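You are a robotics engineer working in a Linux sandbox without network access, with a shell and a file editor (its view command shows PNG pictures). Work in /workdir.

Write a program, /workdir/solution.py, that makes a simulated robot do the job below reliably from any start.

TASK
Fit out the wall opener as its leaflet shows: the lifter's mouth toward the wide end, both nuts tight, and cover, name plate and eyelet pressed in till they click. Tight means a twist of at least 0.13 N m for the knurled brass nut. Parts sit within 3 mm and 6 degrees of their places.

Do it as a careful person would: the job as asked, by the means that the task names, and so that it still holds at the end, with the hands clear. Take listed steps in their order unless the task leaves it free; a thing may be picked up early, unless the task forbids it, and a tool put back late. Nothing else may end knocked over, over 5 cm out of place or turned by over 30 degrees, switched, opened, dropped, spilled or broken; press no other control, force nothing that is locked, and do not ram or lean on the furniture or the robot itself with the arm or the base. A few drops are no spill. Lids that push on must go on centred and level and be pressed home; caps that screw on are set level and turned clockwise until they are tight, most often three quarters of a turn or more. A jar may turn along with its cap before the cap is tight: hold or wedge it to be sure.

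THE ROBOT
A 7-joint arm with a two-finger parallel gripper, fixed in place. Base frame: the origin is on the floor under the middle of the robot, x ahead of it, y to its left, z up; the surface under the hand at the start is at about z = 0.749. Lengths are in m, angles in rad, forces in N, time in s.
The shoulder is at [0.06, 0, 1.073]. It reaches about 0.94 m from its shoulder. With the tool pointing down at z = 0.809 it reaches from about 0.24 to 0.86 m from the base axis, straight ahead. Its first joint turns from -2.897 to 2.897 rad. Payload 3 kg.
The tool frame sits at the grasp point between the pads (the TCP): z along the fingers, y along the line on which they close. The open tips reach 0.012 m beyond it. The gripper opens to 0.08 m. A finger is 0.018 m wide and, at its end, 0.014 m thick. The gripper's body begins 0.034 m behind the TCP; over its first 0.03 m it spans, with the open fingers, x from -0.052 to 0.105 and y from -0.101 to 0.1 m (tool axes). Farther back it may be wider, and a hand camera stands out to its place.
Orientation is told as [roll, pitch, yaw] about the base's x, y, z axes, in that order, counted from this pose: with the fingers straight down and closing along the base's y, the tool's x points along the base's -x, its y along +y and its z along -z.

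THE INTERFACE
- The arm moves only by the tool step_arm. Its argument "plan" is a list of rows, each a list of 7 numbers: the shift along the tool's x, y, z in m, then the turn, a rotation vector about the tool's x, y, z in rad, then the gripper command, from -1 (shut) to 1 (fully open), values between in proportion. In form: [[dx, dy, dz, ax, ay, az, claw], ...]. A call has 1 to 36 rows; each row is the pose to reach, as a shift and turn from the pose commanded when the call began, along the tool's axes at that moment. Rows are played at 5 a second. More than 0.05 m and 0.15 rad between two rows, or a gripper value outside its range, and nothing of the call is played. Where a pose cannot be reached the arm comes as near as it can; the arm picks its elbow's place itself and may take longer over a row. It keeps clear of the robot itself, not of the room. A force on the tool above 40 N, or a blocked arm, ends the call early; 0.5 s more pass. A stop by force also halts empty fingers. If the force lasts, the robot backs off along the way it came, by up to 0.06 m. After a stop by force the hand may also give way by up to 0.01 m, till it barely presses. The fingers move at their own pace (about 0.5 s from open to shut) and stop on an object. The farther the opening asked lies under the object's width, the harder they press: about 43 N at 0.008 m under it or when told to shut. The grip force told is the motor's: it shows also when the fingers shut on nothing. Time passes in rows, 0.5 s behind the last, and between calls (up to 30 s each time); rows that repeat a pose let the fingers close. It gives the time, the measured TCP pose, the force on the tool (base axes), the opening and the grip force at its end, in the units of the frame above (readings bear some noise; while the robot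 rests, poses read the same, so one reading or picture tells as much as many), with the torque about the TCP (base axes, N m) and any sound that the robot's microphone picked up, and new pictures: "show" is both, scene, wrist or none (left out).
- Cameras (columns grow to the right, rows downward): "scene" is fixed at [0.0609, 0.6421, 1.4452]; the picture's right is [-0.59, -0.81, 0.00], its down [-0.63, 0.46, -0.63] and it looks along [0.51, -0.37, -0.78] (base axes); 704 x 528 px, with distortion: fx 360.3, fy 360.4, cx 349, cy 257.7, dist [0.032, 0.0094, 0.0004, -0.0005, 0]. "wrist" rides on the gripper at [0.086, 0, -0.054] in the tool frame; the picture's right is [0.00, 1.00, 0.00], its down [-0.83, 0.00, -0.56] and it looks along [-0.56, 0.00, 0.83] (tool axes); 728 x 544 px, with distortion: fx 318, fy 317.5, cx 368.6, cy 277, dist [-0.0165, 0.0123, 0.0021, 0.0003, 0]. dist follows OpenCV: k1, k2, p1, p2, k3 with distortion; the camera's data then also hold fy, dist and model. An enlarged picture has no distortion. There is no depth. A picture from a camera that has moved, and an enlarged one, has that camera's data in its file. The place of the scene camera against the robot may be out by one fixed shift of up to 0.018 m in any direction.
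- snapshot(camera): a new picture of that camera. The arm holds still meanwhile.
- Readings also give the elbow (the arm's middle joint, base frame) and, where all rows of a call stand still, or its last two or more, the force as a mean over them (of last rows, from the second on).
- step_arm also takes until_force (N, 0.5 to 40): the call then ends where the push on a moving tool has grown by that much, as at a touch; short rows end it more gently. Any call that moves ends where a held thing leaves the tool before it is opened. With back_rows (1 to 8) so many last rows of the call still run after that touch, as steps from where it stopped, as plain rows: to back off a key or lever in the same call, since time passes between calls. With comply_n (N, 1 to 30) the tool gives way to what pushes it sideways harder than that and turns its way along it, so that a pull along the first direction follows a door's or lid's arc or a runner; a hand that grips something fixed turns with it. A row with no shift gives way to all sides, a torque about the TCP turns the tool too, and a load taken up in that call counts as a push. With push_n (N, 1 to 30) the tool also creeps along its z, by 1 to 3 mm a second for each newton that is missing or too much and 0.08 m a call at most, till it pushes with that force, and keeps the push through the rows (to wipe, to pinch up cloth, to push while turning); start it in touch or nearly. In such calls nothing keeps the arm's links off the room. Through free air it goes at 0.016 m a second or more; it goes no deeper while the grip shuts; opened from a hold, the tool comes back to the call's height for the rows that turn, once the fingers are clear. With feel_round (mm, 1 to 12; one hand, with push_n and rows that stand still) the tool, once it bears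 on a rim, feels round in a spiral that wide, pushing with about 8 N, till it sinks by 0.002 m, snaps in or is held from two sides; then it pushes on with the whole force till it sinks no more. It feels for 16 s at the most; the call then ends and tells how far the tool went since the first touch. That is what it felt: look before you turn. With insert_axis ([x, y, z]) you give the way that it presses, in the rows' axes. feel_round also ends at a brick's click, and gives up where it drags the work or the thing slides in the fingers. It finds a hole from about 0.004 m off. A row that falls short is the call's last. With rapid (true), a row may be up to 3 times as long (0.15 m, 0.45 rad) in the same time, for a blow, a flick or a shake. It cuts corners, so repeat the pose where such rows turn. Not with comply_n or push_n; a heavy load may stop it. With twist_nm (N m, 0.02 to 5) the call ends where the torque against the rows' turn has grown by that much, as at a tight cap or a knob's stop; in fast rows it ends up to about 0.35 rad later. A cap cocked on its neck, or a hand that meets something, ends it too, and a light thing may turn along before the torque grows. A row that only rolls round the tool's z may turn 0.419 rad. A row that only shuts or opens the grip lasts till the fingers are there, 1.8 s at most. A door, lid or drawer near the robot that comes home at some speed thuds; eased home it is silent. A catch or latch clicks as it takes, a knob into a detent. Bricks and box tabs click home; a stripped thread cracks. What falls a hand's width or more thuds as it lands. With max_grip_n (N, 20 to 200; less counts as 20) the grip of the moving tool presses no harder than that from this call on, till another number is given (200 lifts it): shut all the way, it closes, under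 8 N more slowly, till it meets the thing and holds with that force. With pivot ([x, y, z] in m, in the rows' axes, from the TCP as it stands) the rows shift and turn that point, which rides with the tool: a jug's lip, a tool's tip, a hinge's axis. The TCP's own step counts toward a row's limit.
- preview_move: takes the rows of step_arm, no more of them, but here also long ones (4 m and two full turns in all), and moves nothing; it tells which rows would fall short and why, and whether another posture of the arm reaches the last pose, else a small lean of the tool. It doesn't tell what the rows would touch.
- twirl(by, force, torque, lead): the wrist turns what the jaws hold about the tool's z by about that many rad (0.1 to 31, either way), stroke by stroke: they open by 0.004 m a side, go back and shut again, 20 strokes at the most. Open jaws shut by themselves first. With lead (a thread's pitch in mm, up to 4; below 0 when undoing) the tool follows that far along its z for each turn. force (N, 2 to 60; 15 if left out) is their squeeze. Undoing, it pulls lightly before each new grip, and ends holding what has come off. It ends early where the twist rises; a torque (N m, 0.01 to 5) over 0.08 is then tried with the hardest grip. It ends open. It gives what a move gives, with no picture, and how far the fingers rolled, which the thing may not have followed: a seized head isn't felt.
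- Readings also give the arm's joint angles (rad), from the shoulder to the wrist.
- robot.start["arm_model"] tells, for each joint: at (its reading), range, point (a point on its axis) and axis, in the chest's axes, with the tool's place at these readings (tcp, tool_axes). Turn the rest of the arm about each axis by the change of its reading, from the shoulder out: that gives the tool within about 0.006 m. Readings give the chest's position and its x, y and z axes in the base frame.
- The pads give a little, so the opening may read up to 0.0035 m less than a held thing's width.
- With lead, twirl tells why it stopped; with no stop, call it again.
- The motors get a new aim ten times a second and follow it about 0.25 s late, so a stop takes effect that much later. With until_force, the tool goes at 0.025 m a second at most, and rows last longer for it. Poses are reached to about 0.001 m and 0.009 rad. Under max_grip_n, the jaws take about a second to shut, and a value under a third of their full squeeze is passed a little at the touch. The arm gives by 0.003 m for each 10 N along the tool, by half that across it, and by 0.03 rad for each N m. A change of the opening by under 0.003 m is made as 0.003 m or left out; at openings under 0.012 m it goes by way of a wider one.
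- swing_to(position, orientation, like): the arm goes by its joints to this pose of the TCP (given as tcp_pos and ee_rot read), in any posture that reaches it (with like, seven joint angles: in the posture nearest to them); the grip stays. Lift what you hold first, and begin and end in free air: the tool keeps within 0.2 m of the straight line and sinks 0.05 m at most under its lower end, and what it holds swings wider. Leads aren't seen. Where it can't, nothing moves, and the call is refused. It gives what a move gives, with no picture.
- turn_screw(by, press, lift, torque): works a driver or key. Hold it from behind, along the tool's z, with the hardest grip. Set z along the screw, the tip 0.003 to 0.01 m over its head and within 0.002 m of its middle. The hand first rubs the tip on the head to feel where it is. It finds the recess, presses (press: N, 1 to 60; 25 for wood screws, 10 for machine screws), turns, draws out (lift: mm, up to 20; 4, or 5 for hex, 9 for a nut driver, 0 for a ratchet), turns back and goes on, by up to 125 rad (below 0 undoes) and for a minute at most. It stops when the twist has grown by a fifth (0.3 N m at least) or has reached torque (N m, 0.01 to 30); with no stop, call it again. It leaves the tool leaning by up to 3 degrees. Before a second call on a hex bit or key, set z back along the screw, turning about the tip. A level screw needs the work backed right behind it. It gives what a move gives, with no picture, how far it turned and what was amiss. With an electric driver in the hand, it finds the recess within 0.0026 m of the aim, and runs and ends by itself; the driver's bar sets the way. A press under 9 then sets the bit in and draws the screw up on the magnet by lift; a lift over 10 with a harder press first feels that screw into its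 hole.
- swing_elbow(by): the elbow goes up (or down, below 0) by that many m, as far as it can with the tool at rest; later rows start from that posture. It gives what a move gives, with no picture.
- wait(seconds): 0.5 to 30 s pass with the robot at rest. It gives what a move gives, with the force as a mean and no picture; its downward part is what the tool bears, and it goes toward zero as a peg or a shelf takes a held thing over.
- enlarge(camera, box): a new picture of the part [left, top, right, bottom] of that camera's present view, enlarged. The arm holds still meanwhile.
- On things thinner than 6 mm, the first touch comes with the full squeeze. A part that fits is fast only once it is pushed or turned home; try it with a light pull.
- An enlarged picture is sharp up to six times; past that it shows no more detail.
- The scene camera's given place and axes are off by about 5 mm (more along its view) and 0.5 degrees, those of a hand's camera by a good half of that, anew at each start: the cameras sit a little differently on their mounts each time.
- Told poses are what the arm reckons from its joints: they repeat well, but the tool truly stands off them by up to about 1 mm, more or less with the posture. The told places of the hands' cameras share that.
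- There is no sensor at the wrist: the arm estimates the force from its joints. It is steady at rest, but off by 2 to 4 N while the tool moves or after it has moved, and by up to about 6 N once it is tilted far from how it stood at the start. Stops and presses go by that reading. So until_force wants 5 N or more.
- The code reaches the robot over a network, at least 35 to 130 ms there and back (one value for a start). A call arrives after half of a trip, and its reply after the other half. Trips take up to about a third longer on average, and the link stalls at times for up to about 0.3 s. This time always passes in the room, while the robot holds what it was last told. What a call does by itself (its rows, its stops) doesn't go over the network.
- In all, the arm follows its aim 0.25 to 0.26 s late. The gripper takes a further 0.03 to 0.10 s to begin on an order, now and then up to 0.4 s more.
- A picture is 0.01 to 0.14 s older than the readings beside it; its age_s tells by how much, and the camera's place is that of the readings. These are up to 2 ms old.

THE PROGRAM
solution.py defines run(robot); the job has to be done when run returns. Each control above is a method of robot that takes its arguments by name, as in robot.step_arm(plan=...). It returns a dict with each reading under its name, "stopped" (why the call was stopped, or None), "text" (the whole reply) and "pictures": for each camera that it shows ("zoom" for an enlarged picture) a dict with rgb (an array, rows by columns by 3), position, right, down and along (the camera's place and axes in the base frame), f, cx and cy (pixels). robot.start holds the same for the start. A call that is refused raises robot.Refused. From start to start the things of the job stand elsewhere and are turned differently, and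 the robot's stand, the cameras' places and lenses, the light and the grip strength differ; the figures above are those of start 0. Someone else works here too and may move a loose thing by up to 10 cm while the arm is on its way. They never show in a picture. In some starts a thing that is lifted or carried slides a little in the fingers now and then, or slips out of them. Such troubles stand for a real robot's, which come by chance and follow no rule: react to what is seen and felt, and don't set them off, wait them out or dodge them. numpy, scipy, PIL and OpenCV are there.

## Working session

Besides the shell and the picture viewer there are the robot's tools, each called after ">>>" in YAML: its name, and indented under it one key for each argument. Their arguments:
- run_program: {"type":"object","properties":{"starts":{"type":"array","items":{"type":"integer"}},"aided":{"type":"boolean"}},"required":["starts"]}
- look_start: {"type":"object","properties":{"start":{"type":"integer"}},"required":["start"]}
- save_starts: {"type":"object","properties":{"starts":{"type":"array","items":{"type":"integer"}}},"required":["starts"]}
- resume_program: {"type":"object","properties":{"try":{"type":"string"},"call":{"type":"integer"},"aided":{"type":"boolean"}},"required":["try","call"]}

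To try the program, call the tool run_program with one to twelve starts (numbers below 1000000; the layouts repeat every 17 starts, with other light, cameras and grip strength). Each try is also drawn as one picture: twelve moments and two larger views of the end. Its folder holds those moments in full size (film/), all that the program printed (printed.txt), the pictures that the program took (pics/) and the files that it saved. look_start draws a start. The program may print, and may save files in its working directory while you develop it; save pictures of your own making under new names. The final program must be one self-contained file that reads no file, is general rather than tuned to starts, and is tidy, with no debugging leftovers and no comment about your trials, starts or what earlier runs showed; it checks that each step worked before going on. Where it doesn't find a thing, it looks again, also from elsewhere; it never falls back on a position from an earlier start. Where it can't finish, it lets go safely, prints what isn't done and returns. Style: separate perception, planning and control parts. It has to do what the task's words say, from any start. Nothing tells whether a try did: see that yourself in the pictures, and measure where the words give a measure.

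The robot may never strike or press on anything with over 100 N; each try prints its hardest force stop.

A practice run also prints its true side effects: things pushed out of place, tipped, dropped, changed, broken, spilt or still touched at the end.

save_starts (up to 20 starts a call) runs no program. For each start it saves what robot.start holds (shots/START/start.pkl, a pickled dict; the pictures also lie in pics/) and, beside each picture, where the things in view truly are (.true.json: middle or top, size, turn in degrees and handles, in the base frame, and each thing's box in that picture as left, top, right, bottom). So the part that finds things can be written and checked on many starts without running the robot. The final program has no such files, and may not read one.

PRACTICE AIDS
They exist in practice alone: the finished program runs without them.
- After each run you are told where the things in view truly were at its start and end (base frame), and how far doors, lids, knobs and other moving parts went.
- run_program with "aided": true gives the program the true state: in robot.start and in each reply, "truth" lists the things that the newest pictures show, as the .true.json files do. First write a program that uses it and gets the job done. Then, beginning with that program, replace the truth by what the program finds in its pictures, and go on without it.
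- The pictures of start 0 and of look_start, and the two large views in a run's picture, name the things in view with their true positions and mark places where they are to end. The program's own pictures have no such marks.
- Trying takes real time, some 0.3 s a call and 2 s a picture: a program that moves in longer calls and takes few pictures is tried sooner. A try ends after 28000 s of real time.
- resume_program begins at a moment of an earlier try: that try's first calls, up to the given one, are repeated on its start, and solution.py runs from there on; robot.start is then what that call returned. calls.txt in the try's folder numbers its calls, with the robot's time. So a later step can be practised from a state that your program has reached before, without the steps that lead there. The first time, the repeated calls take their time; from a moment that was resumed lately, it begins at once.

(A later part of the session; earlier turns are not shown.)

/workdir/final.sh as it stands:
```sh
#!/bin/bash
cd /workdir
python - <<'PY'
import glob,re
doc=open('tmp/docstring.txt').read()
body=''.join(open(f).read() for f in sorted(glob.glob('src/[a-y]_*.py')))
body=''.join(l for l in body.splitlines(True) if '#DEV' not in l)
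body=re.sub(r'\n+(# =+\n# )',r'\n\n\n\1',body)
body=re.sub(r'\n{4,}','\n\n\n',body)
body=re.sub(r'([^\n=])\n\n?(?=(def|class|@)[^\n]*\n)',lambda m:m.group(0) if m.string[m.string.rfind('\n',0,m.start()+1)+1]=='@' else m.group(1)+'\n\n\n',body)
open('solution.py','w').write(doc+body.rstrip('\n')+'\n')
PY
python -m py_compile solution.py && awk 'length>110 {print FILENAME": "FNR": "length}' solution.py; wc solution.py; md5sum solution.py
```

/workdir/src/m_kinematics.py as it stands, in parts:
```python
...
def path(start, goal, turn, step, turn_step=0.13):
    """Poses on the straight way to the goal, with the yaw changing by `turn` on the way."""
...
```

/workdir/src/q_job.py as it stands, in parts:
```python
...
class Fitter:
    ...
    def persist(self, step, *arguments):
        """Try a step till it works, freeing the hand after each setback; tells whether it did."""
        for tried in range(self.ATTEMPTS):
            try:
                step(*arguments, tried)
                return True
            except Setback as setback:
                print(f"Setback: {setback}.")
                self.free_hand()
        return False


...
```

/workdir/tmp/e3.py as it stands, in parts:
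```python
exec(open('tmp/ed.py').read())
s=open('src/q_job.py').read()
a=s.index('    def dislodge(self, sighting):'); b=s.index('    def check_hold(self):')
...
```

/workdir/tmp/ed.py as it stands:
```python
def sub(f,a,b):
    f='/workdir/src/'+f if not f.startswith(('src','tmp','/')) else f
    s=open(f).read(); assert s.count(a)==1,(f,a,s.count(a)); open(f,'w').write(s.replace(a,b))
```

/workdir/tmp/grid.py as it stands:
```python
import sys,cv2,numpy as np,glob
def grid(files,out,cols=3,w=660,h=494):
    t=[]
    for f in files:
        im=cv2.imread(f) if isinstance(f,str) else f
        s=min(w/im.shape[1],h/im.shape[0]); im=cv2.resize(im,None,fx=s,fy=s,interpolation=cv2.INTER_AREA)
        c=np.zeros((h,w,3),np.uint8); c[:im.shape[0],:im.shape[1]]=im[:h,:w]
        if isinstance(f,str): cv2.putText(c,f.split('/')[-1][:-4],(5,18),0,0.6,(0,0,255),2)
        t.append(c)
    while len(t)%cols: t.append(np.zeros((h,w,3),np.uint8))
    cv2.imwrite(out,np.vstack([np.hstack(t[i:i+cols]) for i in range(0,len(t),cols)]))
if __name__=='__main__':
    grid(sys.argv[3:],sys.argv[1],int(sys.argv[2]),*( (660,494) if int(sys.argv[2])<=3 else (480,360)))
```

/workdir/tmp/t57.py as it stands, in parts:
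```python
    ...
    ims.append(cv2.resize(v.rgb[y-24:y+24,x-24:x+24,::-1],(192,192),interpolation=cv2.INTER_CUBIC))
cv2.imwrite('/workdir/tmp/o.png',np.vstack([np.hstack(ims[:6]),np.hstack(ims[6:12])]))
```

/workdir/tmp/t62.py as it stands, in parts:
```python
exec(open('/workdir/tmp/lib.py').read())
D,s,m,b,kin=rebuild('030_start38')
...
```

```bash
cd /workdir && python - <<'EOF'
exec(open('tmp/ed.py').read())
sub('q_job.py','''            except Setback as setback:
                print''','''            except (Setback, self.arm.robot.Refused, np.linalg.LinAlgError) as setback:
                print''')
EOF
./final.sh; python tmp/unused.py; cp solution.py tmp/final_041.py; rm -rf tmp/src_041; cp -r src tmp/src_041
```

```text
  2150  12597 104842 solution.py
bcd99af9e3c3fcc17c965a500ea5245d  solution.py
unused ['_', '__init__', '__post_init__']
undefined []
```

>>> run_program:
  starts: [121,124,125,128,129,130,132,133]

```text
start 121: the program ran to its end; ended at 978 s after 410 calls; force stops 0; side effects: none; picture: runs/041_start121/film.png
truly, at the start (base frame, m): pot magnet middle [0.367, 0.324, 0.745], turned 72.0 degrees; hooded iron lifter middle [0.355, 0.597, 0.752], turned 91.0 degrees; walnut magnet cover middle [0.301, 0.311, 0.748], turned -80.0 degrees; green name plate middle [0.306, 0.434, 0.747], turned 157.0 degrees; brass hanging eyelet middle [0.313, 0.503, 0.748], turned 115.0 degrees; knurled brass nut middle [0.367, 0.463, 0.748], turned -105.0 degrees; knurled brass nut middle [0.41, 0.513, 0.748], turned -4.0 degrees; caddy end panel middle [0.385, 0.205, 0.808], turned 0.0 degrees; caddy end panel middle [0.543, 0.16, 0.808], turned 0.0 degrees; caddy cross divider middle [0.565, 0.205, 0.779], turned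 0.0 degrees; caddy cross divider middle [0.363, 0.16, 0.779], turned 0.0 degrees; pine slat middle [0.45, 0.115, 0.758], turned -90.0 degrees; pine slat middle [0.45, 0.078, 0.758], turned -90.0 degrees; opener plaque middle [0.53, 0.46, 0.766], turned -90.0 degrees; pine slat middle [0.45, 0.04, 0.758], turned -90.0 degrees; walnut slat middle [0.45, 0.003, 0.758], turned -90.0 degrees
truly, at the end (base frame, m): hooded iron lifter middle [0.531, 0.496, 0.781], turned -91.0 degrees; walnut magnet cover middle [0.529, 0.408, 0.772], turned -92.0 degrees; green name plate middle [0.529, 0.352, 0.771], turned -91.0 degrees; brass hanging eyelet middle [0.531, 0.577, 0.769], turned 75.0 degrees; knurled brass nut middle [0.53, 0.532, 0.783], turned -118.0 degrees; knurled brass nut middle [0.53, 0.46, 0.783], turned -101.0 degrees; opener plaque middle [0.53, 0.46, 0.766], turned -91.0 degrees; caddy end panel middle [0.385, 0.205, 0.808], turned 0.0 degrees; caddy cross divider middle [0.565, 0.205, 0.779], turned 0.0 degrees; leaflet middle [0.791, 0.468, 0.873], turned -90.0 degrees; caddy end panel middle [0.543, 0.16, 0.808], turned 0.0 degrees; caddy cross divider middle [0.363, 0.16, 0.779], turned 0.0 degrees; pine slat middle [0.45, 0.115, 0.758], turned -90.0 degrees
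truly, parts that move: brown carton right bottom flap turns from 90 (shut) to 0 (open) degrees: -0 at the start, -0 to -0 on the way, -0 at the end; brown carton right wall turns from 90 (shut) to 0 (open) degrees: 2 at the start, 2 to 2 on the way, 2 at the end
Setback: the name plate slipped out of the fingers.
Setback: the lifter is no longer where it was.
The wall opener is fitted out.

start 124: the program ran to its end; ended at 992 s after 444 calls; force stops 0; side effects: none; picture: runs/041_start124/film.png
truly, at the start (base frame, m): pot magnet middle [0.306, 0.406, 0.745], turned -86.0 degrees; hooded iron lifter middle [0.304, 0.52, 0.752], turned -65.0 degrees; walnut magnet cover middle [0.31, 0.349, 0.748], turned 126.0 degrees; green name plate middle [0.352, 0.626, 0.747], turned -55.0 degrees; brass hanging eyelet middle [0.388, 0.465, 0.748], turned 23.0 degrees; knurled brass nut middle [0.367, 0.412, 0.748], turned 69.0 degrees; knurled brass nut middle [0.395, 0.369, 0.748], turned -157.0 degrees; caddy end panel middle [0.385, 0.255, 0.808], turned 0.0 degrees; blue fixings pack middle [0.335, 0.83, 0.755], turned -95.0 degrees; caddy cross divider middle [0.363, 0.21, 0.779], turned 0.0 degrees
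truly, at the end (base frame, m): hooded iron lifter middle [0.529, 0.547, 0.781], turned -90.0 degrees; walnut magnet cover middle [0.529, 0.459, 0.772], turned 102.0 degrees; green name plate middle [0.529, 0.403, 0.771], turned -90.0 degrees; brass hanging eyelet middle [0.529, 0.628, 0.769], turned 11.0 degrees; knurled brass nut middle [0.529, 0.583, 0.783], turned 66.0 degrees; knurled brass nut middle [0.529, 0.511, 0.783], turned 57.0 degrees; opener plaque middle [0.529, 0.511, 0.766], turned -90.0 degrees; caddy end panel middle [0.385, 0.255, 0.808], turned 0.0 degrees; caddy cross divider middle [0.565, 0.255, 0.779], turned 0.0 degrees; leaflet middle [0.789, 0.514, 0.873], turned -89.0 degrees; caddy end panel middle [0.543, 0.21, 0.808], turned 0.0 degrees; caddy cross divider middle [0.363, 0.21, 0.779], turned 0.0 degrees; pine slat middle [0.45, 0.166, 0.758], turned -90.0 degrees
Setback: the cover is no longer where it was.
Setback: the arm was stopped while it carried the cover.
The wall opener is fitted out.

start 125: the program ran to its end; ended at 1010 s after 435 calls; force stops 0; side effects: none; picture: runs/041_start125/film.png
truly, at the start (base frame, m): pot magnet middle [0.498, 0.265, 0.745], turned -5.0 degrees; hooded iron lifter middle [0.424, 0.512, 0.752], turned -14.0 degrees; walnut magnet cover middle [0.481, 0.43, 0.748], turned 22.0 degrees; green name plate middle [0.395, 0.356, 0.747], turned -64.0 degrees; brass hanging eyelet middle [0.431, 0.611, 0.748], turned -132.0 degrees; knurled brass nut middle [0.501, 0.362, 0.748], turned 164.0 degrees; knurled brass nut middle [0.416, 0.299, 0.748], turned 92.0 degrees; walnut slat middle [0.55, -0.035, 0.758], turned -90.0 degrees; pine slat middle [0.55,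 -0.072, 0.758], turned -90.0 degrees; walnut slat middle [0.55, 0.003, 0.758], turned -90.0 degrees; pine slat middle [0.55, 0.04, 0.758], turned -90.0 degrees; pine slat middle [0.55, 0.078, 0.758], turned -90.0 degrees; walnut grip middle [0.707, 0.015, 0.765], turned -2.0 degrees; caddy end panel middle [0.643, 0.16, 0.808], turned 0.0 degrees; pine slat middle [0.55, 0.115, 0.758], turned -90.0 degrees; caddy cross divider middle [0.463, 0.16, 0.779], turned 0.0 degrees
truly, at the end (base frame, m): hooded iron lifter middle [0.63, 0.496, 0.781], turned -91.0 degrees; walnut magnet cover middle [0.629, 0.408, 0.772], turned 10.0 degrees; green name plate middle [0.629, 0.352, 0.771], turned -90.0 degrees; brass hanging eyelet middle [0.629, 0.577, 0.769], turned 172.0 degrees; knurled brass nut middle [0.629, 0.46, 0.783], turned 129.0 degrees; knurled brass nut middle [0.629, 0.532, 0.783], turned -118.0 degrees; opener plaque middle [0.629, 0.46, 0.766], turned -90.0 degrees; caddy end panel middle [0.485, 0.205, 0.808], turned 0.0 degrees; caddy cross divider middle [0.665, 0.205, 0.779], turned 0.0 degrees; caddy end panel middle [0.643, 0.16, 0.808], turned 0.0 degrees; leaflet middle [0.899, 0.46, 0.873], turned -90.0 degrees; caddy cross divider middle [0.463, 0.16, 0.779], turned 0.0 degrees; pine slat middle [0.55, 0.115, 0.758], turned -90.0 degrees
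truly, parts that move: brown carton right bottom flap turns from 90 (shut) to 0 (open) degrees: -0 at the start, -0 to -0 on the way, -0 at the end; brown carton back bottom flap turns from 90 (shut) to 0 (open) degrees: 0 at the start, 0 to 0 on the way, 0 at the end; brown carton right wall turns from 90 (shut) to 0 (open) degrees: 2 at the start, 2 to 2 on the way, 2 at the end
Setback: the magnet is no longer where it was.
Setback: the eyelet slipped out of the fingers.
The wall opener is fitted out.

start 128: the program ran to its end; ended at 1071 s after 465 calls; force stops 0; side effects: none; picture: runs/041_start128/film.png
truly, at the start (base frame, m): pot magnet middle [0.351, 0.639, 0.745], turned -161.0 degrees; hooded iron lifter middle [0.346, 0.515, 0.752], turned -36.0 degrees; walnut magnet cover middle [0.381, 0.31, 0.748], turned -95.0 degrees; green name plate middle [0.313, 0.349, 0.747], turned -47.0 degrees; brass hanging eyelet middle [0.277, 0.599, 0.748], turned -155.0 degrees; knurled brass nut middle [0.377, 0.399, 0.748], turned 104.0 degrees; knurled brass nut middle [0.324, 0.257, 0.748], turned -147.0 degrees
truly, at the end (base frame, m): hooded iron lifter middle [0.529, 0.497, 0.781], turned -91.0 degrees; walnut magnet cover middle [0.529, 0.409, 0.772], turned -101.0 degrees; green name plate middle [0.529, 0.353, 0.771], turned -90.0 degrees; brass hanging eyelet middle [0.53, 0.578, 0.769], turned 174.0 degrees; knurled brass nut middle [0.529, 0.461, 0.783], turned 96.0 degrees; knurled brass nut middle [0.53, 0.533, 0.783], turned -114.0 degrees; opener plaque middle [0.529, 0.461, 0.766], turned -90.0 degrees; caddy end panel middle [0.385, 0.205, 0.808], turned 0.0 degrees; leaflet middle [0.782, 0.465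, 0.873], turned -87.0 degrees; caddy cross divider middle [0.565, 0.205, 0.779], turned 0.0 degrees; caddy end panel middle [0.543, 0.16, 0.808], turned 0.0 degrees; caddy cross divider middle [0.363, 0.16, 0.779], turned 0.0 degrees; pine slat middle [0.45, 0.116, 0.758], turned -90.0 degrees
truly, parts that move: brown carton right bottom flap turns from 90 (shut) to 0 (open) degrees: -0 at the start, -0 to -0 on the way, -0 at the end; brown carton right wall turns from 90 (shut) to 0 (open) degrees: 2 at the start, 2 to 2 on the way, 2 at the end; brown carton back bottom flap turns from 90 (shut) to 0 (open) degrees: 0 at the start, 0 to 0 on the way, 0 at the end
Setback: the magnet is no longer where it was.
Setback: the lifter slipped out of the fingers.
The wall opener is fitted out.

start 129: the program ran to its end; ended at 919 s after 373 calls; force stops 0; side effects: none; picture: runs/041_start129/film.png
truly, at the start (base frame, m): pot magnet middle [0.348, 0.312, 0.745], turned 39.0 degrees; hooded iron lifter middle [0.439, 0.695, 0.752], turned -135.0 degrees; walnut magnet cover middle [0.415, 0.384, 0.748], turned 62.0 degrees; green name plate middle [0.393, 0.581, 0.747], turned -111.0 degrees; brass hanging eyelet middle [0.386, 0.478, 0.748], turned 18.0 degrees; knurled brass nut middle [0.449, 0.517, 0.748], turned 108.0 degrees; knurled brass nut middle [0.454, 0.313, 0.748], turned 131.0 degrees; walnut slat middle [0.5, 0.015, 0.758], turned -90.0 degrees; pine slat middle [0.5, -0.022, 0.758], turned -90.0 degrees; walnut slat middle [0.5, 0.053, 0.758], turned -90.0 degrees; pine slat middle [0.5, 0.09, 0.758], turned -90.0 degrees; pine slat middle [0.5, 0.128, 0.758], turned -90.0 degrees; walnut grip middle [0.657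, 0.065, 0.765], turned -2.0 degrees; pine slat middle [0.5, 0.165, 0.758], turned -90.0 degrees; caddy end panel middle [0.593, 0.21, 0.808], turned 0.0 degrees; caddy cross divider middle [0.413, 0.21, 0.779], turned 0.0 degrees
truly, at the end (base frame, m): hooded iron lifter middle [0.579, 0.546, 0.781], turned -91.0 degrees; walnut magnet cover middle [0.579, 0.457, 0.772], turned 56.0 degrees; green name plate middle [0.579, 0.401, 0.771], turned -90.0 degrees; brass hanging eyelet middle [0.579, 0.626, 0.769], turned -45.0 degrees; knurled brass nut middle [0.579, 0.581, 0.783], turned 79.0 degrees; knurled brass nut middle [0.579, 0.509, 0.783], turned -41.0 degrees; opener plaque middle [0.579, 0.509, 0.766], turned -90.0 degrees; caddy end panel middle [0.435, 0.255, 0.808], turned 0.0 degrees; caddy cross divider middle [0.615, 0.255, 0.779], turned 0.0 degrees; caddy end panel middle [0.593, 0.21, 0.808], turned 0.0 degrees; leaflet middle [0.851, 0.511, 0.873], turned -88.0 degrees; caddy cross divider middle [0.413, 0.21, 0.779], turned 0.0 degrees; pine slat middle [0.5, 0.165, 0.758], turned -90.0 degrees
truly, parts that move: brown carton right bottom flap turns from 90 (shut) to 0 (open) degrees: -0 at the start, -0 to -0 on the way, -0 at the end; brown carton right wall turns from 90 (shut) to 0 (open) degrees: 2 at the start, 2 to 2 on the way, 2 at the end; brown carton right top flap turns from 90 (shut) to 0 (open) degrees: -0 at the start, -0 to -0 on the way, -0 at the end
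The wall opener is fitted out.

start 130: the program ran to its end; ended at 1298 s after 583 calls; force stops 0; side effects: none; picture: runs/041_start130/film.png
truly, at the start (base frame, m): pot magnet middle [0.491, 0.28, 0.745], turned 3.0 degrees; hooded iron lifter middle [0.436, 0.626, 0.752], turned -175.0 degrees; walnut magnet cover middle [0.398, 0.357, 0.748], turned 51.0 degrees; green name plate middle [0.458, 0.441, 0.747], turned 135.0 degrees; brass hanging eyelet middle [0.573, 0.658, 0.748], turned -22.0 degrees; knurled brass nut middle [0.46, 0.354, 0.748], turned -169.0 degrees; knurled brass nut middle [0.475, 0.569, 0.748], turned 157.0 degrees
truly, at the end (base frame, m): hooded iron lifter middle [0.63, 0.496, 0.781], turned -91.0 degrees; walnut magnet cover middle [0.629, 0.407, 0.772], turned 39.0 degrees; green name plate middle [0.629, 0.351, 0.771], turned -90.0 degrees; brass hanging eyelet middle [0.63, 0.576, 0.769], turned -29.0 degrees; knurled brass nut middle [0.629, 0.459, 0.783], turned -170.0 degrees; knurled brass nut middle [0.63, 0.531, 0.783], turned -13.0 degrees; opener plaque middle [0.629, 0.459, 0.766], turned -90.0 degrees; caddy end panel middle [0.485, 0.205, 0.808], turned 0.0 degrees; caddy cross divider middle [0.665, 0.205, 0.779], turned 0.0 degrees; caddy end panel middle [0.643, 0.16, 0.808], turned 0.0 degrees; leaflet middle [0.899, 0.46, 0.873], turned -90.0 degrees; caddy cross divider middle [0.463, 0.16, 0.779], turned 0.0 degrees; pine slat middle [0.55, 0.115, 0.758], turned -90.0 degrees
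truly, parts that move: brown carton right wall turns from 90 (shut) to 0 (open) degrees: 2 at the start, 2 to 2 on the way, 2 at the end; brown carton right bottom flap turns from 90 (shut) to 0 (open) degrees: -0 at the start, -0 to -0 on the way, -0 at the end; brown carton back wall turns from 90 (shut) to 0 (open) degrees: 178 at the start, 178 to 178 on the way, 178 at the end; brown carton back bottom flap turns from 90 (shut) to 0 (open) degrees: 0 at the start, 0 to 0 on the way, 0 at the end
Setback: the magnet is no longer where it was.
Setback: the name plate slipped out of the fingers.
Setback: the nut slipped out of the fingers.
Setback: the nut slipped out of the fingers.
Setback: the nut slipped out of the fingers.
The wall opener is fitted out.

start 132: the program ran to its end; ended at 914 s after 386 calls; force stops 0; side effects: none; picture: runs/041_start132/film.png
truly, at the start (base frame, m): pot magnet middle [0.412, 0.443, 0.745], turned 53.0 degrees; hooded iron lifter middle [0.514, 0.712, 0.752], turned -2.0 degrees; walnut magnet cover middle [0.365, 0.359, 0.748], turned -34.0 degrees; green name plate middle [0.39, 0.517, 0.747], turned 32.0 degrees; brass hanging eyelet middle [0.457, 0.586, 0.748], turned 90.0 degrees; knurled brass nut middle [0.374, 0.581, 0.748], turned 118.0 degrees; knurled brass nut middle [0.329, 0.518, 0.748], turned -2.0 degrees; caddy end panel middle [0.435, 0.255, 0.808], turned 0.0 degrees; caddy cross divider middle [0.413, 0.21, 0.779], turned 0.0 degrees; pine slat middle [0.5, 0.128, 0.758], turned -90.0 degrees; pine slat middle [0.5, 0.09, 0.758], turned -90.0 degrees; pine slat middle [0.5, 0.165, 0.758], turned -90.0 degrees; caddy end panel middle [0.593, 0.21, 0.808], turned 0.0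 degrees; walnut slat middle [0.5, 0.053, 0.758], turned -90.0 degrees; walnut slat middle [0.5, 0.015, 0.758], turned -90.0 degrees; pine slat middle [0.5, -0.022, 0.758], turned -90.0 degrees
truly, at the end (base frame, m): hooded iron lifter middle [0.58, 0.546, 0.781], turned -90.0 degrees; walnut magnet cover middle [0.579, 0.457, 0.772], turned -40.0 degrees; green name plate middle [0.579, 0.401, 0.771], turned -90.0 degrees; brass hanging eyelet middle [0.58, 0.626, 0.769], turned 5.0 degrees; knurled brass nut middle [0.58, 0.509, 0.783], turned 89.0 degrees; knurled brass nut middle [0.58, 0.581, 0.783], turned -21.0 degrees; opener plaque middle [0.58, 0.509, 0.766], turned -90.0 degrees; caddy end panel middle [0.435, 0.255, 0.808], turned 0.0 degrees; caddy cross divider middle [0.615, 0.255, 0.779], turned 0.0 degrees; caddy end panel middle [0.593, 0.21, 0.808], turned 0.0 degrees; leaflet middle [0.851, 0.508, 0.873], turned -90.0 degrees; caddy cross divider middle [0.413, 0.21, 0.779], turned 0.0 degrees; pine slat middle [0.5, 0.165, 0.758], turned -90.0 degrees
truly, parts that move: brown carton right wall turns from 90 (shut) to 0 (open) degrees: 2 at the start, 2 to 2 on the way, 2 at the end; brown carton right top flap turns from 90 (shut) to 0 (open) degrees: -0 at the start, -0 to -0 on the way, -0 at the end; brown carton right bottom flap turns from 90 (shut) to 0 (open) degrees: -0 at the start, -0 to -0 on the way, -0 at the end
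The wall opener is fitted out.

start 133: the program ran to its end; ended at 870 s after 368 calls; force stops 0; side effects: none; picture: runs/041_start133/film.png
truly, at the start (base frame, m): pot magnet middle [0.342, 0.405, 0.745], turned -112.0 degrees; hooded iron lifter middle [0.303, 0.56, 0.752], turned 71.0 degrees; walnut magnet cover middle [0.435, 0.254, 0.748], turned -135.0 degrees; green name plate middle [0.393, 0.469, 0.747], turned -128.0 degrees; brass hanging eyelet middle [0.303, 0.274, 0.748], turned -158.0 degrees; knurled brass nut middle [0.379, 0.573, 0.748], turned -80.0 degrees; knurled brass nut middle [0.327, 0.334, 0.748], turned 45.0 degrees; blue fixings pack middle [0.335, 0.78, 0.755], turned -95.0 degrees
truly, at the end (base frame, m): hooded iron lifter middle [0.529, 0.498, 0.781], turned -91.0 degrees; walnut magnet cover middle [0.529, 0.409, 0.772], turned -69.0 degrees; green name plate middle [0.529, 0.353, 0.771], turned -90.0 degrees; brass hanging eyelet middle [0.53, 0.578, 0.769], turned -156.0 degrees; knurled brass nut middle [0.529, 0.461, 0.783], turned -110.0 degrees; knurled brass nut middle [0.53, 0.533, 0.783], turned 19.0 degrees; opener plaque middle [0.529, 0.461, 0.766], turned -90.0 degrees; caddy end panel middle [0.385, 0.205, 0.808], turned 0.0 degrees; caddy cross divider middle [0.565, 0.205, 0.779], turned 0.0 degrees; leaflet middle [0.795, 0.471, 0.873], turned -90.0 degrees; caddy end panel middle [0.543, 0.16, 0.808], turned 0.0 degrees; caddy cross divider middle [0.363, 0.16, 0.779], turned 0.0 degrees; pine slat middle [0.45, 0.116, 0.758], turned -90.0 degrees
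The wall opener is fitted out.
```

```bash
cd /workdir && cat > tmp/ends.py <<'EOF'
import sys,glob,cv2,numpy as np
sys.path.insert(0,'/workdir/tmp')
from grid import grid
ims=[]
for r in sorted(sum([glob.glob(f'/workdir/runs/{p}') for p in sys.argv[1:]],[])):
    im=cv2.imread(r+'/film.png')[600:1000,692:1228].copy()
    fs=sorted(glob.glob(r+'/film/*'))
    w=[f for f in fs if 'wrist' in f or 'hand' in f]
    if w: im=cv2.imread(w[-1])
    h,wd=im.shape[:2]; im=im[int(h*.2):int(h*.8),int(wd*.2):int(wd*.8)].copy()
    cv2.putText(im,r.split('start')[1],(4,22),0,.7,(0,0,255),2); ims.append(im)
grid(ims,'/workdir/tmp/o.png',4,440,330)
EOF
ls runs/041_start130/film; python tmp/ends.py '041_*'
```

```text
00_0s.png
01_43s.png
02_80s.png
03_145s.png
04_217s.png
05_306s.png
06_426s.png
07_593s.png
08_790s.png
09_980s.png
10_1150s.png
11_1298s.png
```

View /workdir/tmp/o.png

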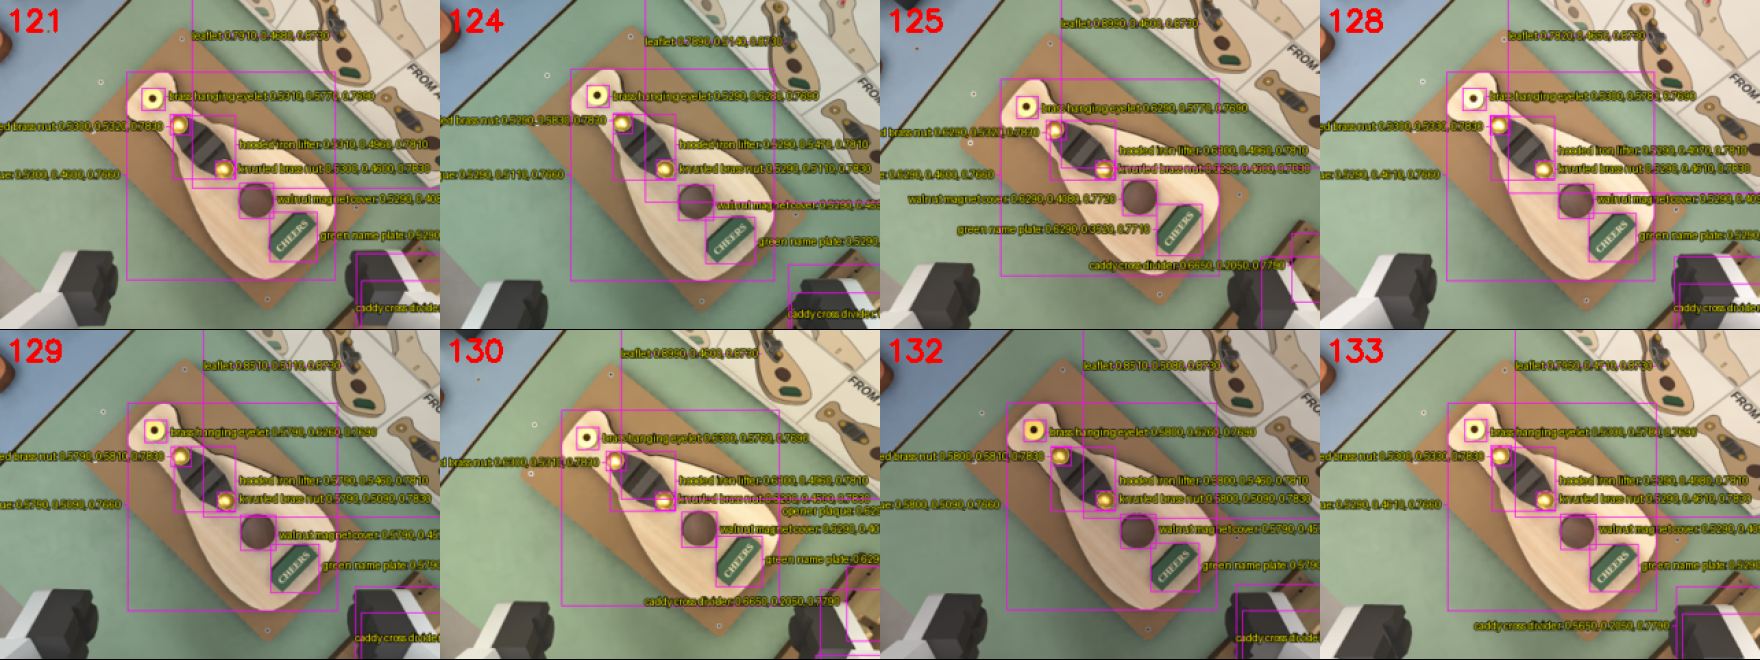

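>>> run_program:
  starts: [119,120,122,123,126,127,131,134]

```text
start 119: the program ran to its end; ended at 954 s after 397 calls; force stops 0; side effects: none; picture: runs/042_start119/film.png
truly, at the start (base frame, m): pot magnet middle [0.297, 0.403, 0.745], turned 110.0 degrees; hooded iron lifter middle [0.342, 0.674, 0.752], turned -149.0 degrees; walnut magnet cover middle [0.305, 0.309, 0.748], turned -168.0 degrees; green name plate middle [0.412, 0.479, 0.747], turned -25.0 degrees; brass hanging eyelet middle [0.355, 0.505, 0.748], turned 86.0 degrees; knurled brass nut middle [0.372, 0.36, 0.748], turned -114.0 degrees; knurled brass nut middle [0.356, 0.449, 0.748], turned 123.0 degrees; caddy end panel middle [0.385, 0.205, 0.808], turned 0.0 degrees; caddy cross divider middle [0.363, 0.16, 0.779], turned 0.0 degrees; caddy end panel middle [0.543, 0.16, 0.808], turned 0.0 degrees; caddy cross divider middle [0.565, 0.205, 0.779], turned 0.0 degrees; pine slat middle [0.45, 0.115, 0.758], turned -90.0 degrees; pine slat middle [0.45, 0.078, 0.758], turned -90.0 degrees; opener plaque middle [0.53, 0.46, 0.766], turned -90.0 degrees; pine slat middle [0.45, 0.04, 0.758], turned -90.0 degrees; walnut slat middle [0.45, 0.003, 0.758], turned -90.0 degrees
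truly, at the end (base frame, m): hooded iron lifter middle [0.531, 0.496, 0.781], turned -90.0 degrees; walnut magnet cover middle [0.529, 0.407, 0.772], turned 180.0 degrees; green name plate middle [0.529, 0.351, 0.771], turned -91.0 degrees; brass hanging eyelet middle [0.531, 0.576, 0.769], turned 85.0 degrees; knurled brass nut middle [0.53, 0.459, 0.783], turned -152.0 degrees; knurled brass nut middle [0.53, 0.531, 0.783], turned 105.0 degrees; opener plaque middle [0.53, 0.459, 0.766], turned -90.0 degrees; caddy end panel middle [0.385, 0.205, 0.808], turned 0.0 degrees; caddy cross divider middle [0.565, 0.205, 0.779], turned 0.0 degrees; leaflet middle [0.792, 0.459, 0.873], turned -88.0 degrees; caddy end panel middle [0.543, 0.16, 0.808], turned 0.0 degrees; caddy cross divider middle [0.363, 0.16, 0.779], turned 0.0 degrees; pine slat middle [0.45, 0.115, 0.758], turned -90.0 degrees
truly, parts that move: brown carton right bottom flap turns from 90 (shut) to 0 (open) degrees: -0 at the start, -0 to -0 on the way, -0 at the end; brown carton right wall turns from 90 (shut) to 0 (open) degrees: 2 at the start, 2 to 2 on the way, 2 at the end; brown carton back bottom flap turns from 90 (shut) to 0 (open) degrees: 0 at the start, 0 to 0 on the way, 0 at the end
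Setback: the magnet is no longer where it was.
The wall opener is fitted out.

start 120: the program ran to its end; ended at 1096 s after 486 calls; force stops 0; side effects: none; picture: runs/042_start120/film.png
truly, at the start (base frame, m): pot magnet middle [0.563, 0.623, 0.745], turned -34.0 degrees; hooded iron lifter middle [0.364, 0.464, 0.752], turned 94.0 degrees; walnut magnet cover middle [0.303, 0.205, 0.748], turned -74.0 degrees; green name plate middle [0.313, 0.357, 0.747], turned -136.0 degrees; brass hanging eyelet middle [0.375, 0.341, 0.748], turned -110.0 degrees; knurled brass nut middle [0.288, 0.267, 0.748], turned 139.0 degrees; knurled brass nut middle [0.383, 0.215, 0.748], turned 27.0 degrees; opener plaque middle [0.53, 0.41, 0.766], turned -90.0 degrees; caddy end panel middle [0.385, 0.155, 0.808], turned 0.0 degrees; blue fixings pack middle [0.335, 0.73, 0.755], turned -95.0 degrees; caddy cross divider middle [0.363, 0.11, 0.779], turned 0.0 degrees
truly, at the end (base frame, m): hooded iron lifter middle [0.529, 0.446, 0.781], turned -91.0 degrees; walnut magnet cover middle [0.529, 0.358, 0.772], turned -140.0 degrees; green name plate middle [0.529, 0.302, 0.771], turned -90.0 degrees; brass hanging eyelet middle [0.53, 0.527, 0.769], turned -100.0 degrees; knurled brass nut middle [0.529, 0.41, 0.783], turned 155.0 degrees; knurled brass nut middle [0.53, 0.482, 0.783], turned 179.0 degrees; opener plaque middle [0.529, 0.41, 0.766], turned -90.0 degrees; caddy end panel middle [0.385, 0.155, 0.808], turned 0.0 degrees; caddy cross divider middle [0.565, 0.155, 0.779], turned 0.0 degrees; caddy end panel middle [0.543, 0.11, 0.808], turned 0.0 degrees; leaflet middle [0.802, 0.411, 0.873], turned -91.0 degrees; caddy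 cross divider middle [0.363, 0.11, 0.779], turned 0.0 degrees; pine slat middle [0.45, 0.065, 0.758], turned -90.0 degrees
truly, parts that move: brown carton right top flap turns from 90 (shut) to 0 (open) degrees: -0 at the start, -0 to -0 on the way, -0 at the end; brown carton right wall turns from 90 (shut) to 0 (open) degrees: 2 at the start, 2 to 2 on the way, 2 at the end; brown carton right bottom flap turns from 90 (shut) to 0 (open) degrees: -0 at the start, -0 to -0 on the way, -0 at the end
Setback: the magnet slipped out of the fingers.
Setback: the magnet is no longer where it was.
Setback: the magnet slipped out of the fingers.
The wall opener is fitted out.

start 122: the program ran to its end; ended at 263 s after 162 calls; force stops 0; side effects: none; picture: runs/042_start122/film.png
truly, at the start (base frame, m): pot magnet middle [0.507, 0.27, 0.745], turned -89.0 degrees; hooded iron lifter middle [0.458, 0.665, 0.752], turned -120.0 degrees; walnut magnet cover middle [0.49, 0.458, 0.748], turned 90.0 degrees; green name plate middle [0.456, 0.351, 0.747], turned -168.0 degrees; brass hanging eyelet middle [0.475, 0.578, 0.748], turned 48.0 degrees; knurled brass nut middle [0.426, 0.573, 0.748], turned -95.0 degrees; knurled brass nut middle [0.395, 0.322, 0.748], turned -36.0 degrees
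truly, at the end (base frame, m): pot magnet middle [0.507, 0.27, 0.745], turned -89.0 degrees; hooded iron lifter middle [0.458, 0.665, 0.752], turned -120.0 degrees; walnut magnet cover middle [0.49, 0.458, 0.748], turned 90.0 degrees; green name plate middle [0.456, 0.351, 0.747], turned -168.0 degrees; brass hanging eyelet middle [0.475, 0.578, 0.748], turned 48.0 degrees; knurled brass nut middle [0.426, 0.573, 0.748], turned -95.0 degrees; knurled brass nut middle [0.395, 0.322, 0.748], turned -36.0 degrees; opener plaque middle [0.63, 0.46, 0.766], turned -90.0 degrees; caddy end panel middle [0.485, 0.205, 0.808], turned 0.0 degrees; caddy cross divider middle [0.665, 0.205, 0.779], turned 0.0 degrees; caddy end panel middle [0.643, 0.16, 0.808], turned 0.0 degrees; leaflet middle [0.923, 0.468, 0.873], turned -89.0 degrees; caddy cross divider middle [0.463, 0.16, 0.779], turned 0.0 degrees; pine slat middle [0.55, 0.116, 0.758], turned -90.0 degrees
Setback: the magnet is no longer where it was.
Setback: the magnet is no longer where it was.
Setback: the plaque is not where it was.
Setback: the plaque is not where it was.
Setback: the plaque is not where it was.
Setback: the plaque is not where it was.
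Setback: the plaque is not where it was.
Setback: the plaque is not where it was.
Setback: the plaque is not where it was.
Not done: magnet, cover, name plate, eyelet, lifter, first nut, second nut.

start 123: the program ran to its end; ended at 908 s after 372 calls; force stops 0; side effects: none; picture: runs/042_start123/film.png
truly, at the start (base frame, m): pot magnet middle [0.553, 0.342, 0.745], turned 153.0 degrees; hooded iron lifter middle [0.366, 0.555, 0.752], turned -90.0 degrees; walnut magnet cover middle [0.546, 0.42, 0.748], turned -163.0 degrees; green name plate middle [0.44, 0.4, 0.747], turned -135.0 degrees; brass hanging eyelet middle [0.441, 0.67, 0.748], turned -147.0 degrees; knurled brass nut middle [0.46, 0.483, 0.748], turned 150.0 degrees; knurled brass nut middle [0.629, 0.349, 0.748], turned 80.0 degrees; caddy end panel middle [0.693, 0.276, 0.808], turned 45.0 degrees; caddy cross divider middle [0.709, 0.228, 0.779], turned 45.0 degrees
truly, at the end (base frame, m): hooded iron lifter middle [0.589, 0.584, 0.781], turned -45.0 degrees; walnut magnet cover middle [0.651, 0.521, 0.772], turned 176.0 degrees; green name plate middle [0.691, 0.481, 0.771], turned -45.0 degrees; brass hanging eyelet middle [0.532, 0.64, 0.769], turned 151.0 degrees; knurled brass nut middle [0.615, 0.558, 0.783], turned 178.0 degrees; knurled brass nut middle [0.564, 0.609, 0.783], turned -83.0 degrees; opener plaque middle [0.615, 0.558, 0.766], turned -45.0 degrees; caddy end panel middle [0.693, 0.276, 0.808], turned 45.0 degrees; leaflet middle [0.805, 0.749, 0.873], turned -45.0 degrees; caddy cross divider middle [0.82, 0.403, 0.779], turned 45.0 degrees; caddy end panel middle [0.837, 0.356, 0.808], turned 45.0 degrees; caddy cross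 divider middle [0.709, 0.228, 0.779], turned 45.0 degrees
truly, parts that move: brown carton right top flap turns from 90 (shut) to 0 (open) degrees: -0 at the start, -0 to -0 on the way, -0 at the end; brown carton right wall turns from 90 (shut) to 0 (open) degrees: 2 at the start, 2 to 2 on the way, 2 at the end; brown carton right bottom flap turns from 90 (shut) to 0 (open) degrees: -0 at the start, -0 to -0 on the way, -0 at the end; brown carton back bottom flap turns from 90 (shut) to 0 (open) degrees: 0 at the start, 0 to 0 on the way, 0 at the end
The wall opener is fitted out.

start 126: the program ran to its end; ended at 1053 s after 453 calls; force stops 0; side effects: none; picture: runs/042_start126/film.png
truly, at the start (base frame, m): pot magnet middle [0.369, 0.729, 0.745], turned 66.0 degrees; hooded iron lifter middle [0.362, 0.643, 0.752], turned -163.0 degrees; walnut magnet cover middle [0.429, 0.405, 0.748], turned -172.0 degrees; green name plate middle [0.356, 0.546, 0.747], turned -93.0 degrees; brass hanging eyelet middle [0.461, 0.582, 0.748], turned -86.0 degrees; knurled brass nut middle [0.382, 0.476, 0.748], turned -164.0 degrees; knurled brass nut middle [0.353, 0.386, 0.748], turned 119.0 degrees; caddy end panel middle [0.435, 0.305, 0.808], turned 0.0 degrees; caddy cross divider middle [0.413, 0.26, 0.779], turned 0.0 degrees
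truly, at the end (base frame, m): hooded iron lifter middle [0.581, 0.596, 0.781], turned -90.0 degrees; walnut magnet cover middle [0.58, 0.508, 0.772], turned -180.0 degrees; green name plate middle [0.581, 0.452, 0.771], turned -90.0 degrees; brass hanging eyelet middle [0.58, 0.677, 0.769], turned -15.0 degrees; knurled brass nut middle [0.58, 0.632, 0.783], turned 160.0 degrees; knurled brass nut middle [0.58, 0.56, 0.783], turned -134.0 degrees; opener plaque middle [0.58, 0.56, 0.766], turned -90.0 degrees; caddy end panel middle [0.435, 0.305, 0.808], turned 0.0 degrees; caddy cross divider middle [0.615, 0.305, 0.779], turned 0.0 degrees; leaflet middle [0.841, 0.56, 0.873], turned -91.0 degrees; caddy end panel middle [0.593, 0.26, 0.808], turned 0.0 degrees; caddy cross divider middle [0.413, 0.26, 0.779], turned 0.0 degrees; pine slat middle [0.5, 0.216, 0.758], turned -90.0 degrees
truly, parts that move: brown carton right bottom flap turns from 90 (shut) to 0 (open) degrees: -0 at the start, -0 to -0 on the way, -0 at the end; brown carton right wall turns from 90 (shut) to 0 (open) degrees: 2 at the start, 2 to 2 on the way, 2 at the end; brown carton back bottom flap turns from 90 (shut) to 0 (open) degrees: 0 at the start, 0 to 0 on the way, 0 at the end; brown carton right top flap turns from 90 (shut) to 0 (open) degrees: -0 at the start, -0 to -0 on the way, -0 at the end
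Setback: the plaque is not in sight.
Setback: the lifter is no longer where it was.
The wall opener is fitted out.

start 127: the program ran to its end; ended at 2287 s after 931 calls; force stops 0; side effects: none; picture: runs/042_start127/film.png
truly, at the start (base frame, m): pot magnet middle [0.459, 0.448, 0.745], turned -115.0 degrees; hooded iron lifter middle [0.465, 0.545, 0.752], turned -92.0 degrees; walnut magnet cover middle [0.408, 0.389, 0.748], turned -162.0 degrees; green name plate middle [0.496, 0.381, 0.747], turned -145.0 degrees; brass hanging eyelet middle [0.433, 0.681, 0.748], turned 23.0 degrees; knurled brass nut middle [0.478, 0.725, 0.748], turned -24.0 degrees; knurled brass nut middle [0.387, 0.462, 0.748], turned 47.0 degrees; caddy end panel middle [0.485, 0.305, 0.808], turned 0.0 degrees; caddy cross divider middle [0.463, 0.26, 0.779], turned 0.0 degrees; pine slat middle [0.55, 0.216, 0.758], turned -90.0 degrees; pine slat middle [0.55, 0.178, 0.758], turned -90.0 degrees; caddy end panel middle [0.643, 0.26, 0.808], turned 0.0 degrees; pine slat middle [0.55, 0.141, 0.758], turned -90.0 degrees; caddy cross divider middle [0.665, 0.305, 0.779], turned 0.0 degrees; walnut slat middle [0.55, 0.103, 0.758], turned -90.0 degrees; walnut slat middle [0.55, 0.066, 0.758], turned -90.0 degrees
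truly, at the end (base frame, m): hooded iron lifter middle [0.63, 0.596, 0.781], turned -91.0 degrees; walnut magnet cover middle [0.63, 0.507, 0.772], turned -168.0 degrees; green name plate middle [0.63, 0.451, 0.771], turned -90.0 degrees; brass hanging eyelet middle [0.63, 0.676, 0.769], turned 70.0 degrees; knurled brass nut middle [0.63, 0.631, 0.783], turned -51.0 degrees; knurled brass nut middle [0.63, 0.559, 0.783], turned 22.0 degrees; opener plaque middle [0.63, 0.559, 0.766], turned -90.0 degrees; leaflet middle [0.881, 0.562, 0.873], turned -92.0 degrees; caddy end panel middle [0.485, 0.305, 0.808], turned 0.0 degrees; caddy cross divider middle [0.665, 0.305, 0.779], turned 0.0 degrees; caddy end panel middle [0.643, 0.26, 0.808], turned 0.0 degrees; caddy cross divider middle [0.463, 0.26, 0.779], turned 0.0 degrees; pine slat middle [0.55, 0.216, 0.758], turned -90.0 degrees
truly, parts that move: brown carton right bottom flap turns from 90 (shut) to 0 (open) degrees: -0 at the start, -0 to -0 on the way, -0 at the end; brown carton right wall turns from 90 (shut) to 0 (open) degrees: 2 at the start, 2 to 2 on the way, 2 at the end; brown carton right top flap turns from 90 (shut) to 0 (open) degrees: -0 at the start, -0 to -0 on the way, -0 at the end
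Setback: the magnet is no longer where it was.
Setback: the second nut did not come tight.
Setback: the second nut did not come tight.
Setback: the second nut did not come tight.
Setback: the second nut did not come tight.
Setback: the second nut did not come tight.
Setback: the second nut did not come tight.
Setback: the second nut did not come tight.
The wall opener is fitted out.

start 131: the program ran to its end; ended at 920 s after 385 calls; force stops 0; side effects: none; picture: runs/042_start131/film.png
truly, at the start (base frame, m): pot magnet middle [0.531, 0.406, 0.745], turned 61.0 degrees; hooded iron lifter middle [0.326, 0.463, 0.752], turned 89.0 degrees; walnut magnet cover middle [0.55, 0.48, 0.748], turned -23.0 degrees; green name plate middle [0.248, 0.454, 0.747], turned 69.0 degrees; brass hanging eyelet middle [0.24, 0.565, 0.748], turned 107.0 degrees; knurled brass nut middle [0.478, 0.506, 0.748], turned 69.0 degrees; knurled brass nut middle [0.472, 0.46, 0.748], turned -39.0 degrees; opener plaque middle [0.44, 0.63, 0.766], turned 0.0 degrees; caddy end panel middle [0.695, 0.485, 0.808], turned 90.0 degrees; cherry pocket opener middle [0.075, 0.535, 0.749], turned 3.0 degrees; shipping label middle [0.06, 0.655, 0.815], turned 0.0 degrees
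truly, at the end (base frame, m): hooded iron lifter middle [0.404, 0.63, 0.781], turned -1.0 degrees; walnut magnet cover middle [0.492, 0.629, 0.772], turned -11.0 degrees; green name plate middle [0.548, 0.629, 0.771], turned -1.0 degrees; brass hanging eyelet middle [0.323, 0.631, 0.769], turned 101.0 degrees; knurled brass nut middle [0.368, 0.63, 0.783], turned -30.0 degrees; knurled brass nut middle [0.44, 0.63, 0.783], turned -145.0 degrees; opener plaque middle [0.44, 0.63, 0.766], turned -1.0 degrees; leaflet middle [0.44, 0.899, 0.873], turned 0.0 degrees; caddy end panel middle [0.695, 0.485, 0.808], turned 90.0 degrees; caddy cross divider middle [0.695, 0.665, 0.779], turned 90.0 degrees; caddy end panel middle [0.74, 0.643, 0.808], turned 90.0 degrees; shipping label middle [0.06, 0.655, 0.815], turned 0.0 degrees; caddy cross divider middle [0.74, 0.463, 0.779], turned 90.0 degrees
truly, parts that move: brown carton right wall turns from 90 (shut) to 0 (open) degrees: 2 at the start, 2 to 2 on the way, 2 at the end; brown carton right top flap turns from 90 (shut) to 0 (open) degrees: -0 at the start, -0 to -0 on the way, -0 at the end; brown carton right bottom flap turns from 90 (shut) to 0 (open) degrees: -0 at the start, -0 to -0 on the way, -0 at the end; brown carton back wall turns from 90 (shut) to 0 (open) degrees: 178 at the start, 178 to 178 on the way, 178 at the end; brown carton back top flap turns from 90 (shut) to 0 (open) degrees: 0 at the start, 0 to 0 on the way, 0 at the end
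The wall opener is fitted out.

start 134: the program ran to its end; ended at 954 s after 389 calls; force stops 0; side effects: none; picture: runs/042_start134/film.png
truly, at the start (base frame, m): pot magnet middle [0.196, 0.675, 0.745], turned 7.0 degrees; hooded iron lifter middle [0.209, 0.452, 0.752], turned 137.0 degrees; walnut magnet cover middle [0.546, 0.496, 0.748], turned -96.0 degrees; green name plate middle [0.397, 0.465, 0.747], turned -12.0 degrees; brass hanging eyelet middle [0.295, 0.533, 0.748], turned 48.0 degrees; knurled brass nut middle [0.448, 0.493, 0.748], turned -21.0 degrees; knurled brass nut middle [0.343, 0.459, 0.748], turned -55.0 degrees
truly, at the end (base frame, m): hooded iron lifter middle [0.353, 0.681, 0.781], turned -1.0 degrees; walnut magnet cover middle [0.442, 0.679, 0.772], turned -78.0 degrees; green name plate middle [0.498, 0.679, 0.771], turned -1.0 degrees; brass hanging eyelet middle [0.273, 0.681, 0.769], turned 54.0 degrees; knurled brass nut middle [0.318, 0.68, 0.783], turned -127.0 degrees; knurled brass nut middle [0.39, 0.68, 0.783], turned 6.0 degrees; opener plaque middle [0.39, 0.68, 0.766], turned -1.0 degrees; caddy end panel middle [0.645, 0.535, 0.808], turned 90.0 degrees; leaflet middle [0.387, 0.967, 0.873], turned 4.0 degrees; caddy cross divider middle [0.645, 0.715, 0.779], turned 90.0 degrees; caddy end panel middle [0.69, 0.693, 0.808], turned 90.0 degrees; shipping label middle [0.01, 0.705, 0.815], turned 0.0 degrees; caddy cross divider middle [0.69, 0.513, 0.779], turned 90.0 degrees
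truly, parts that move: brown carton right wall turns from 90 (shut) to 0 (open) degrees: 2 at the start, 2 to 2 on the way, 2 at the end; brown carton right top flap turns from 90 (shut) to 0 (open) degrees: -0 at the start, -0 to -0 on the way, -0 at the end; brown carton right bottom flap turns from 90 (shut) to 0 (open) degrees: -0 at the start, -0 to -0 on the way, -0 at the end; brown carton back wall turns from 90 (shut) to 0 (open) degrees: 178 at the start, 178 to 178 on the way, 178 at the end; brown carton back bottom flap turns from 90 (shut) to 0 (open) degrees: 0 at the start, 0 to 0 on the way, 0 at the end
The wall opener is fitted out.
```

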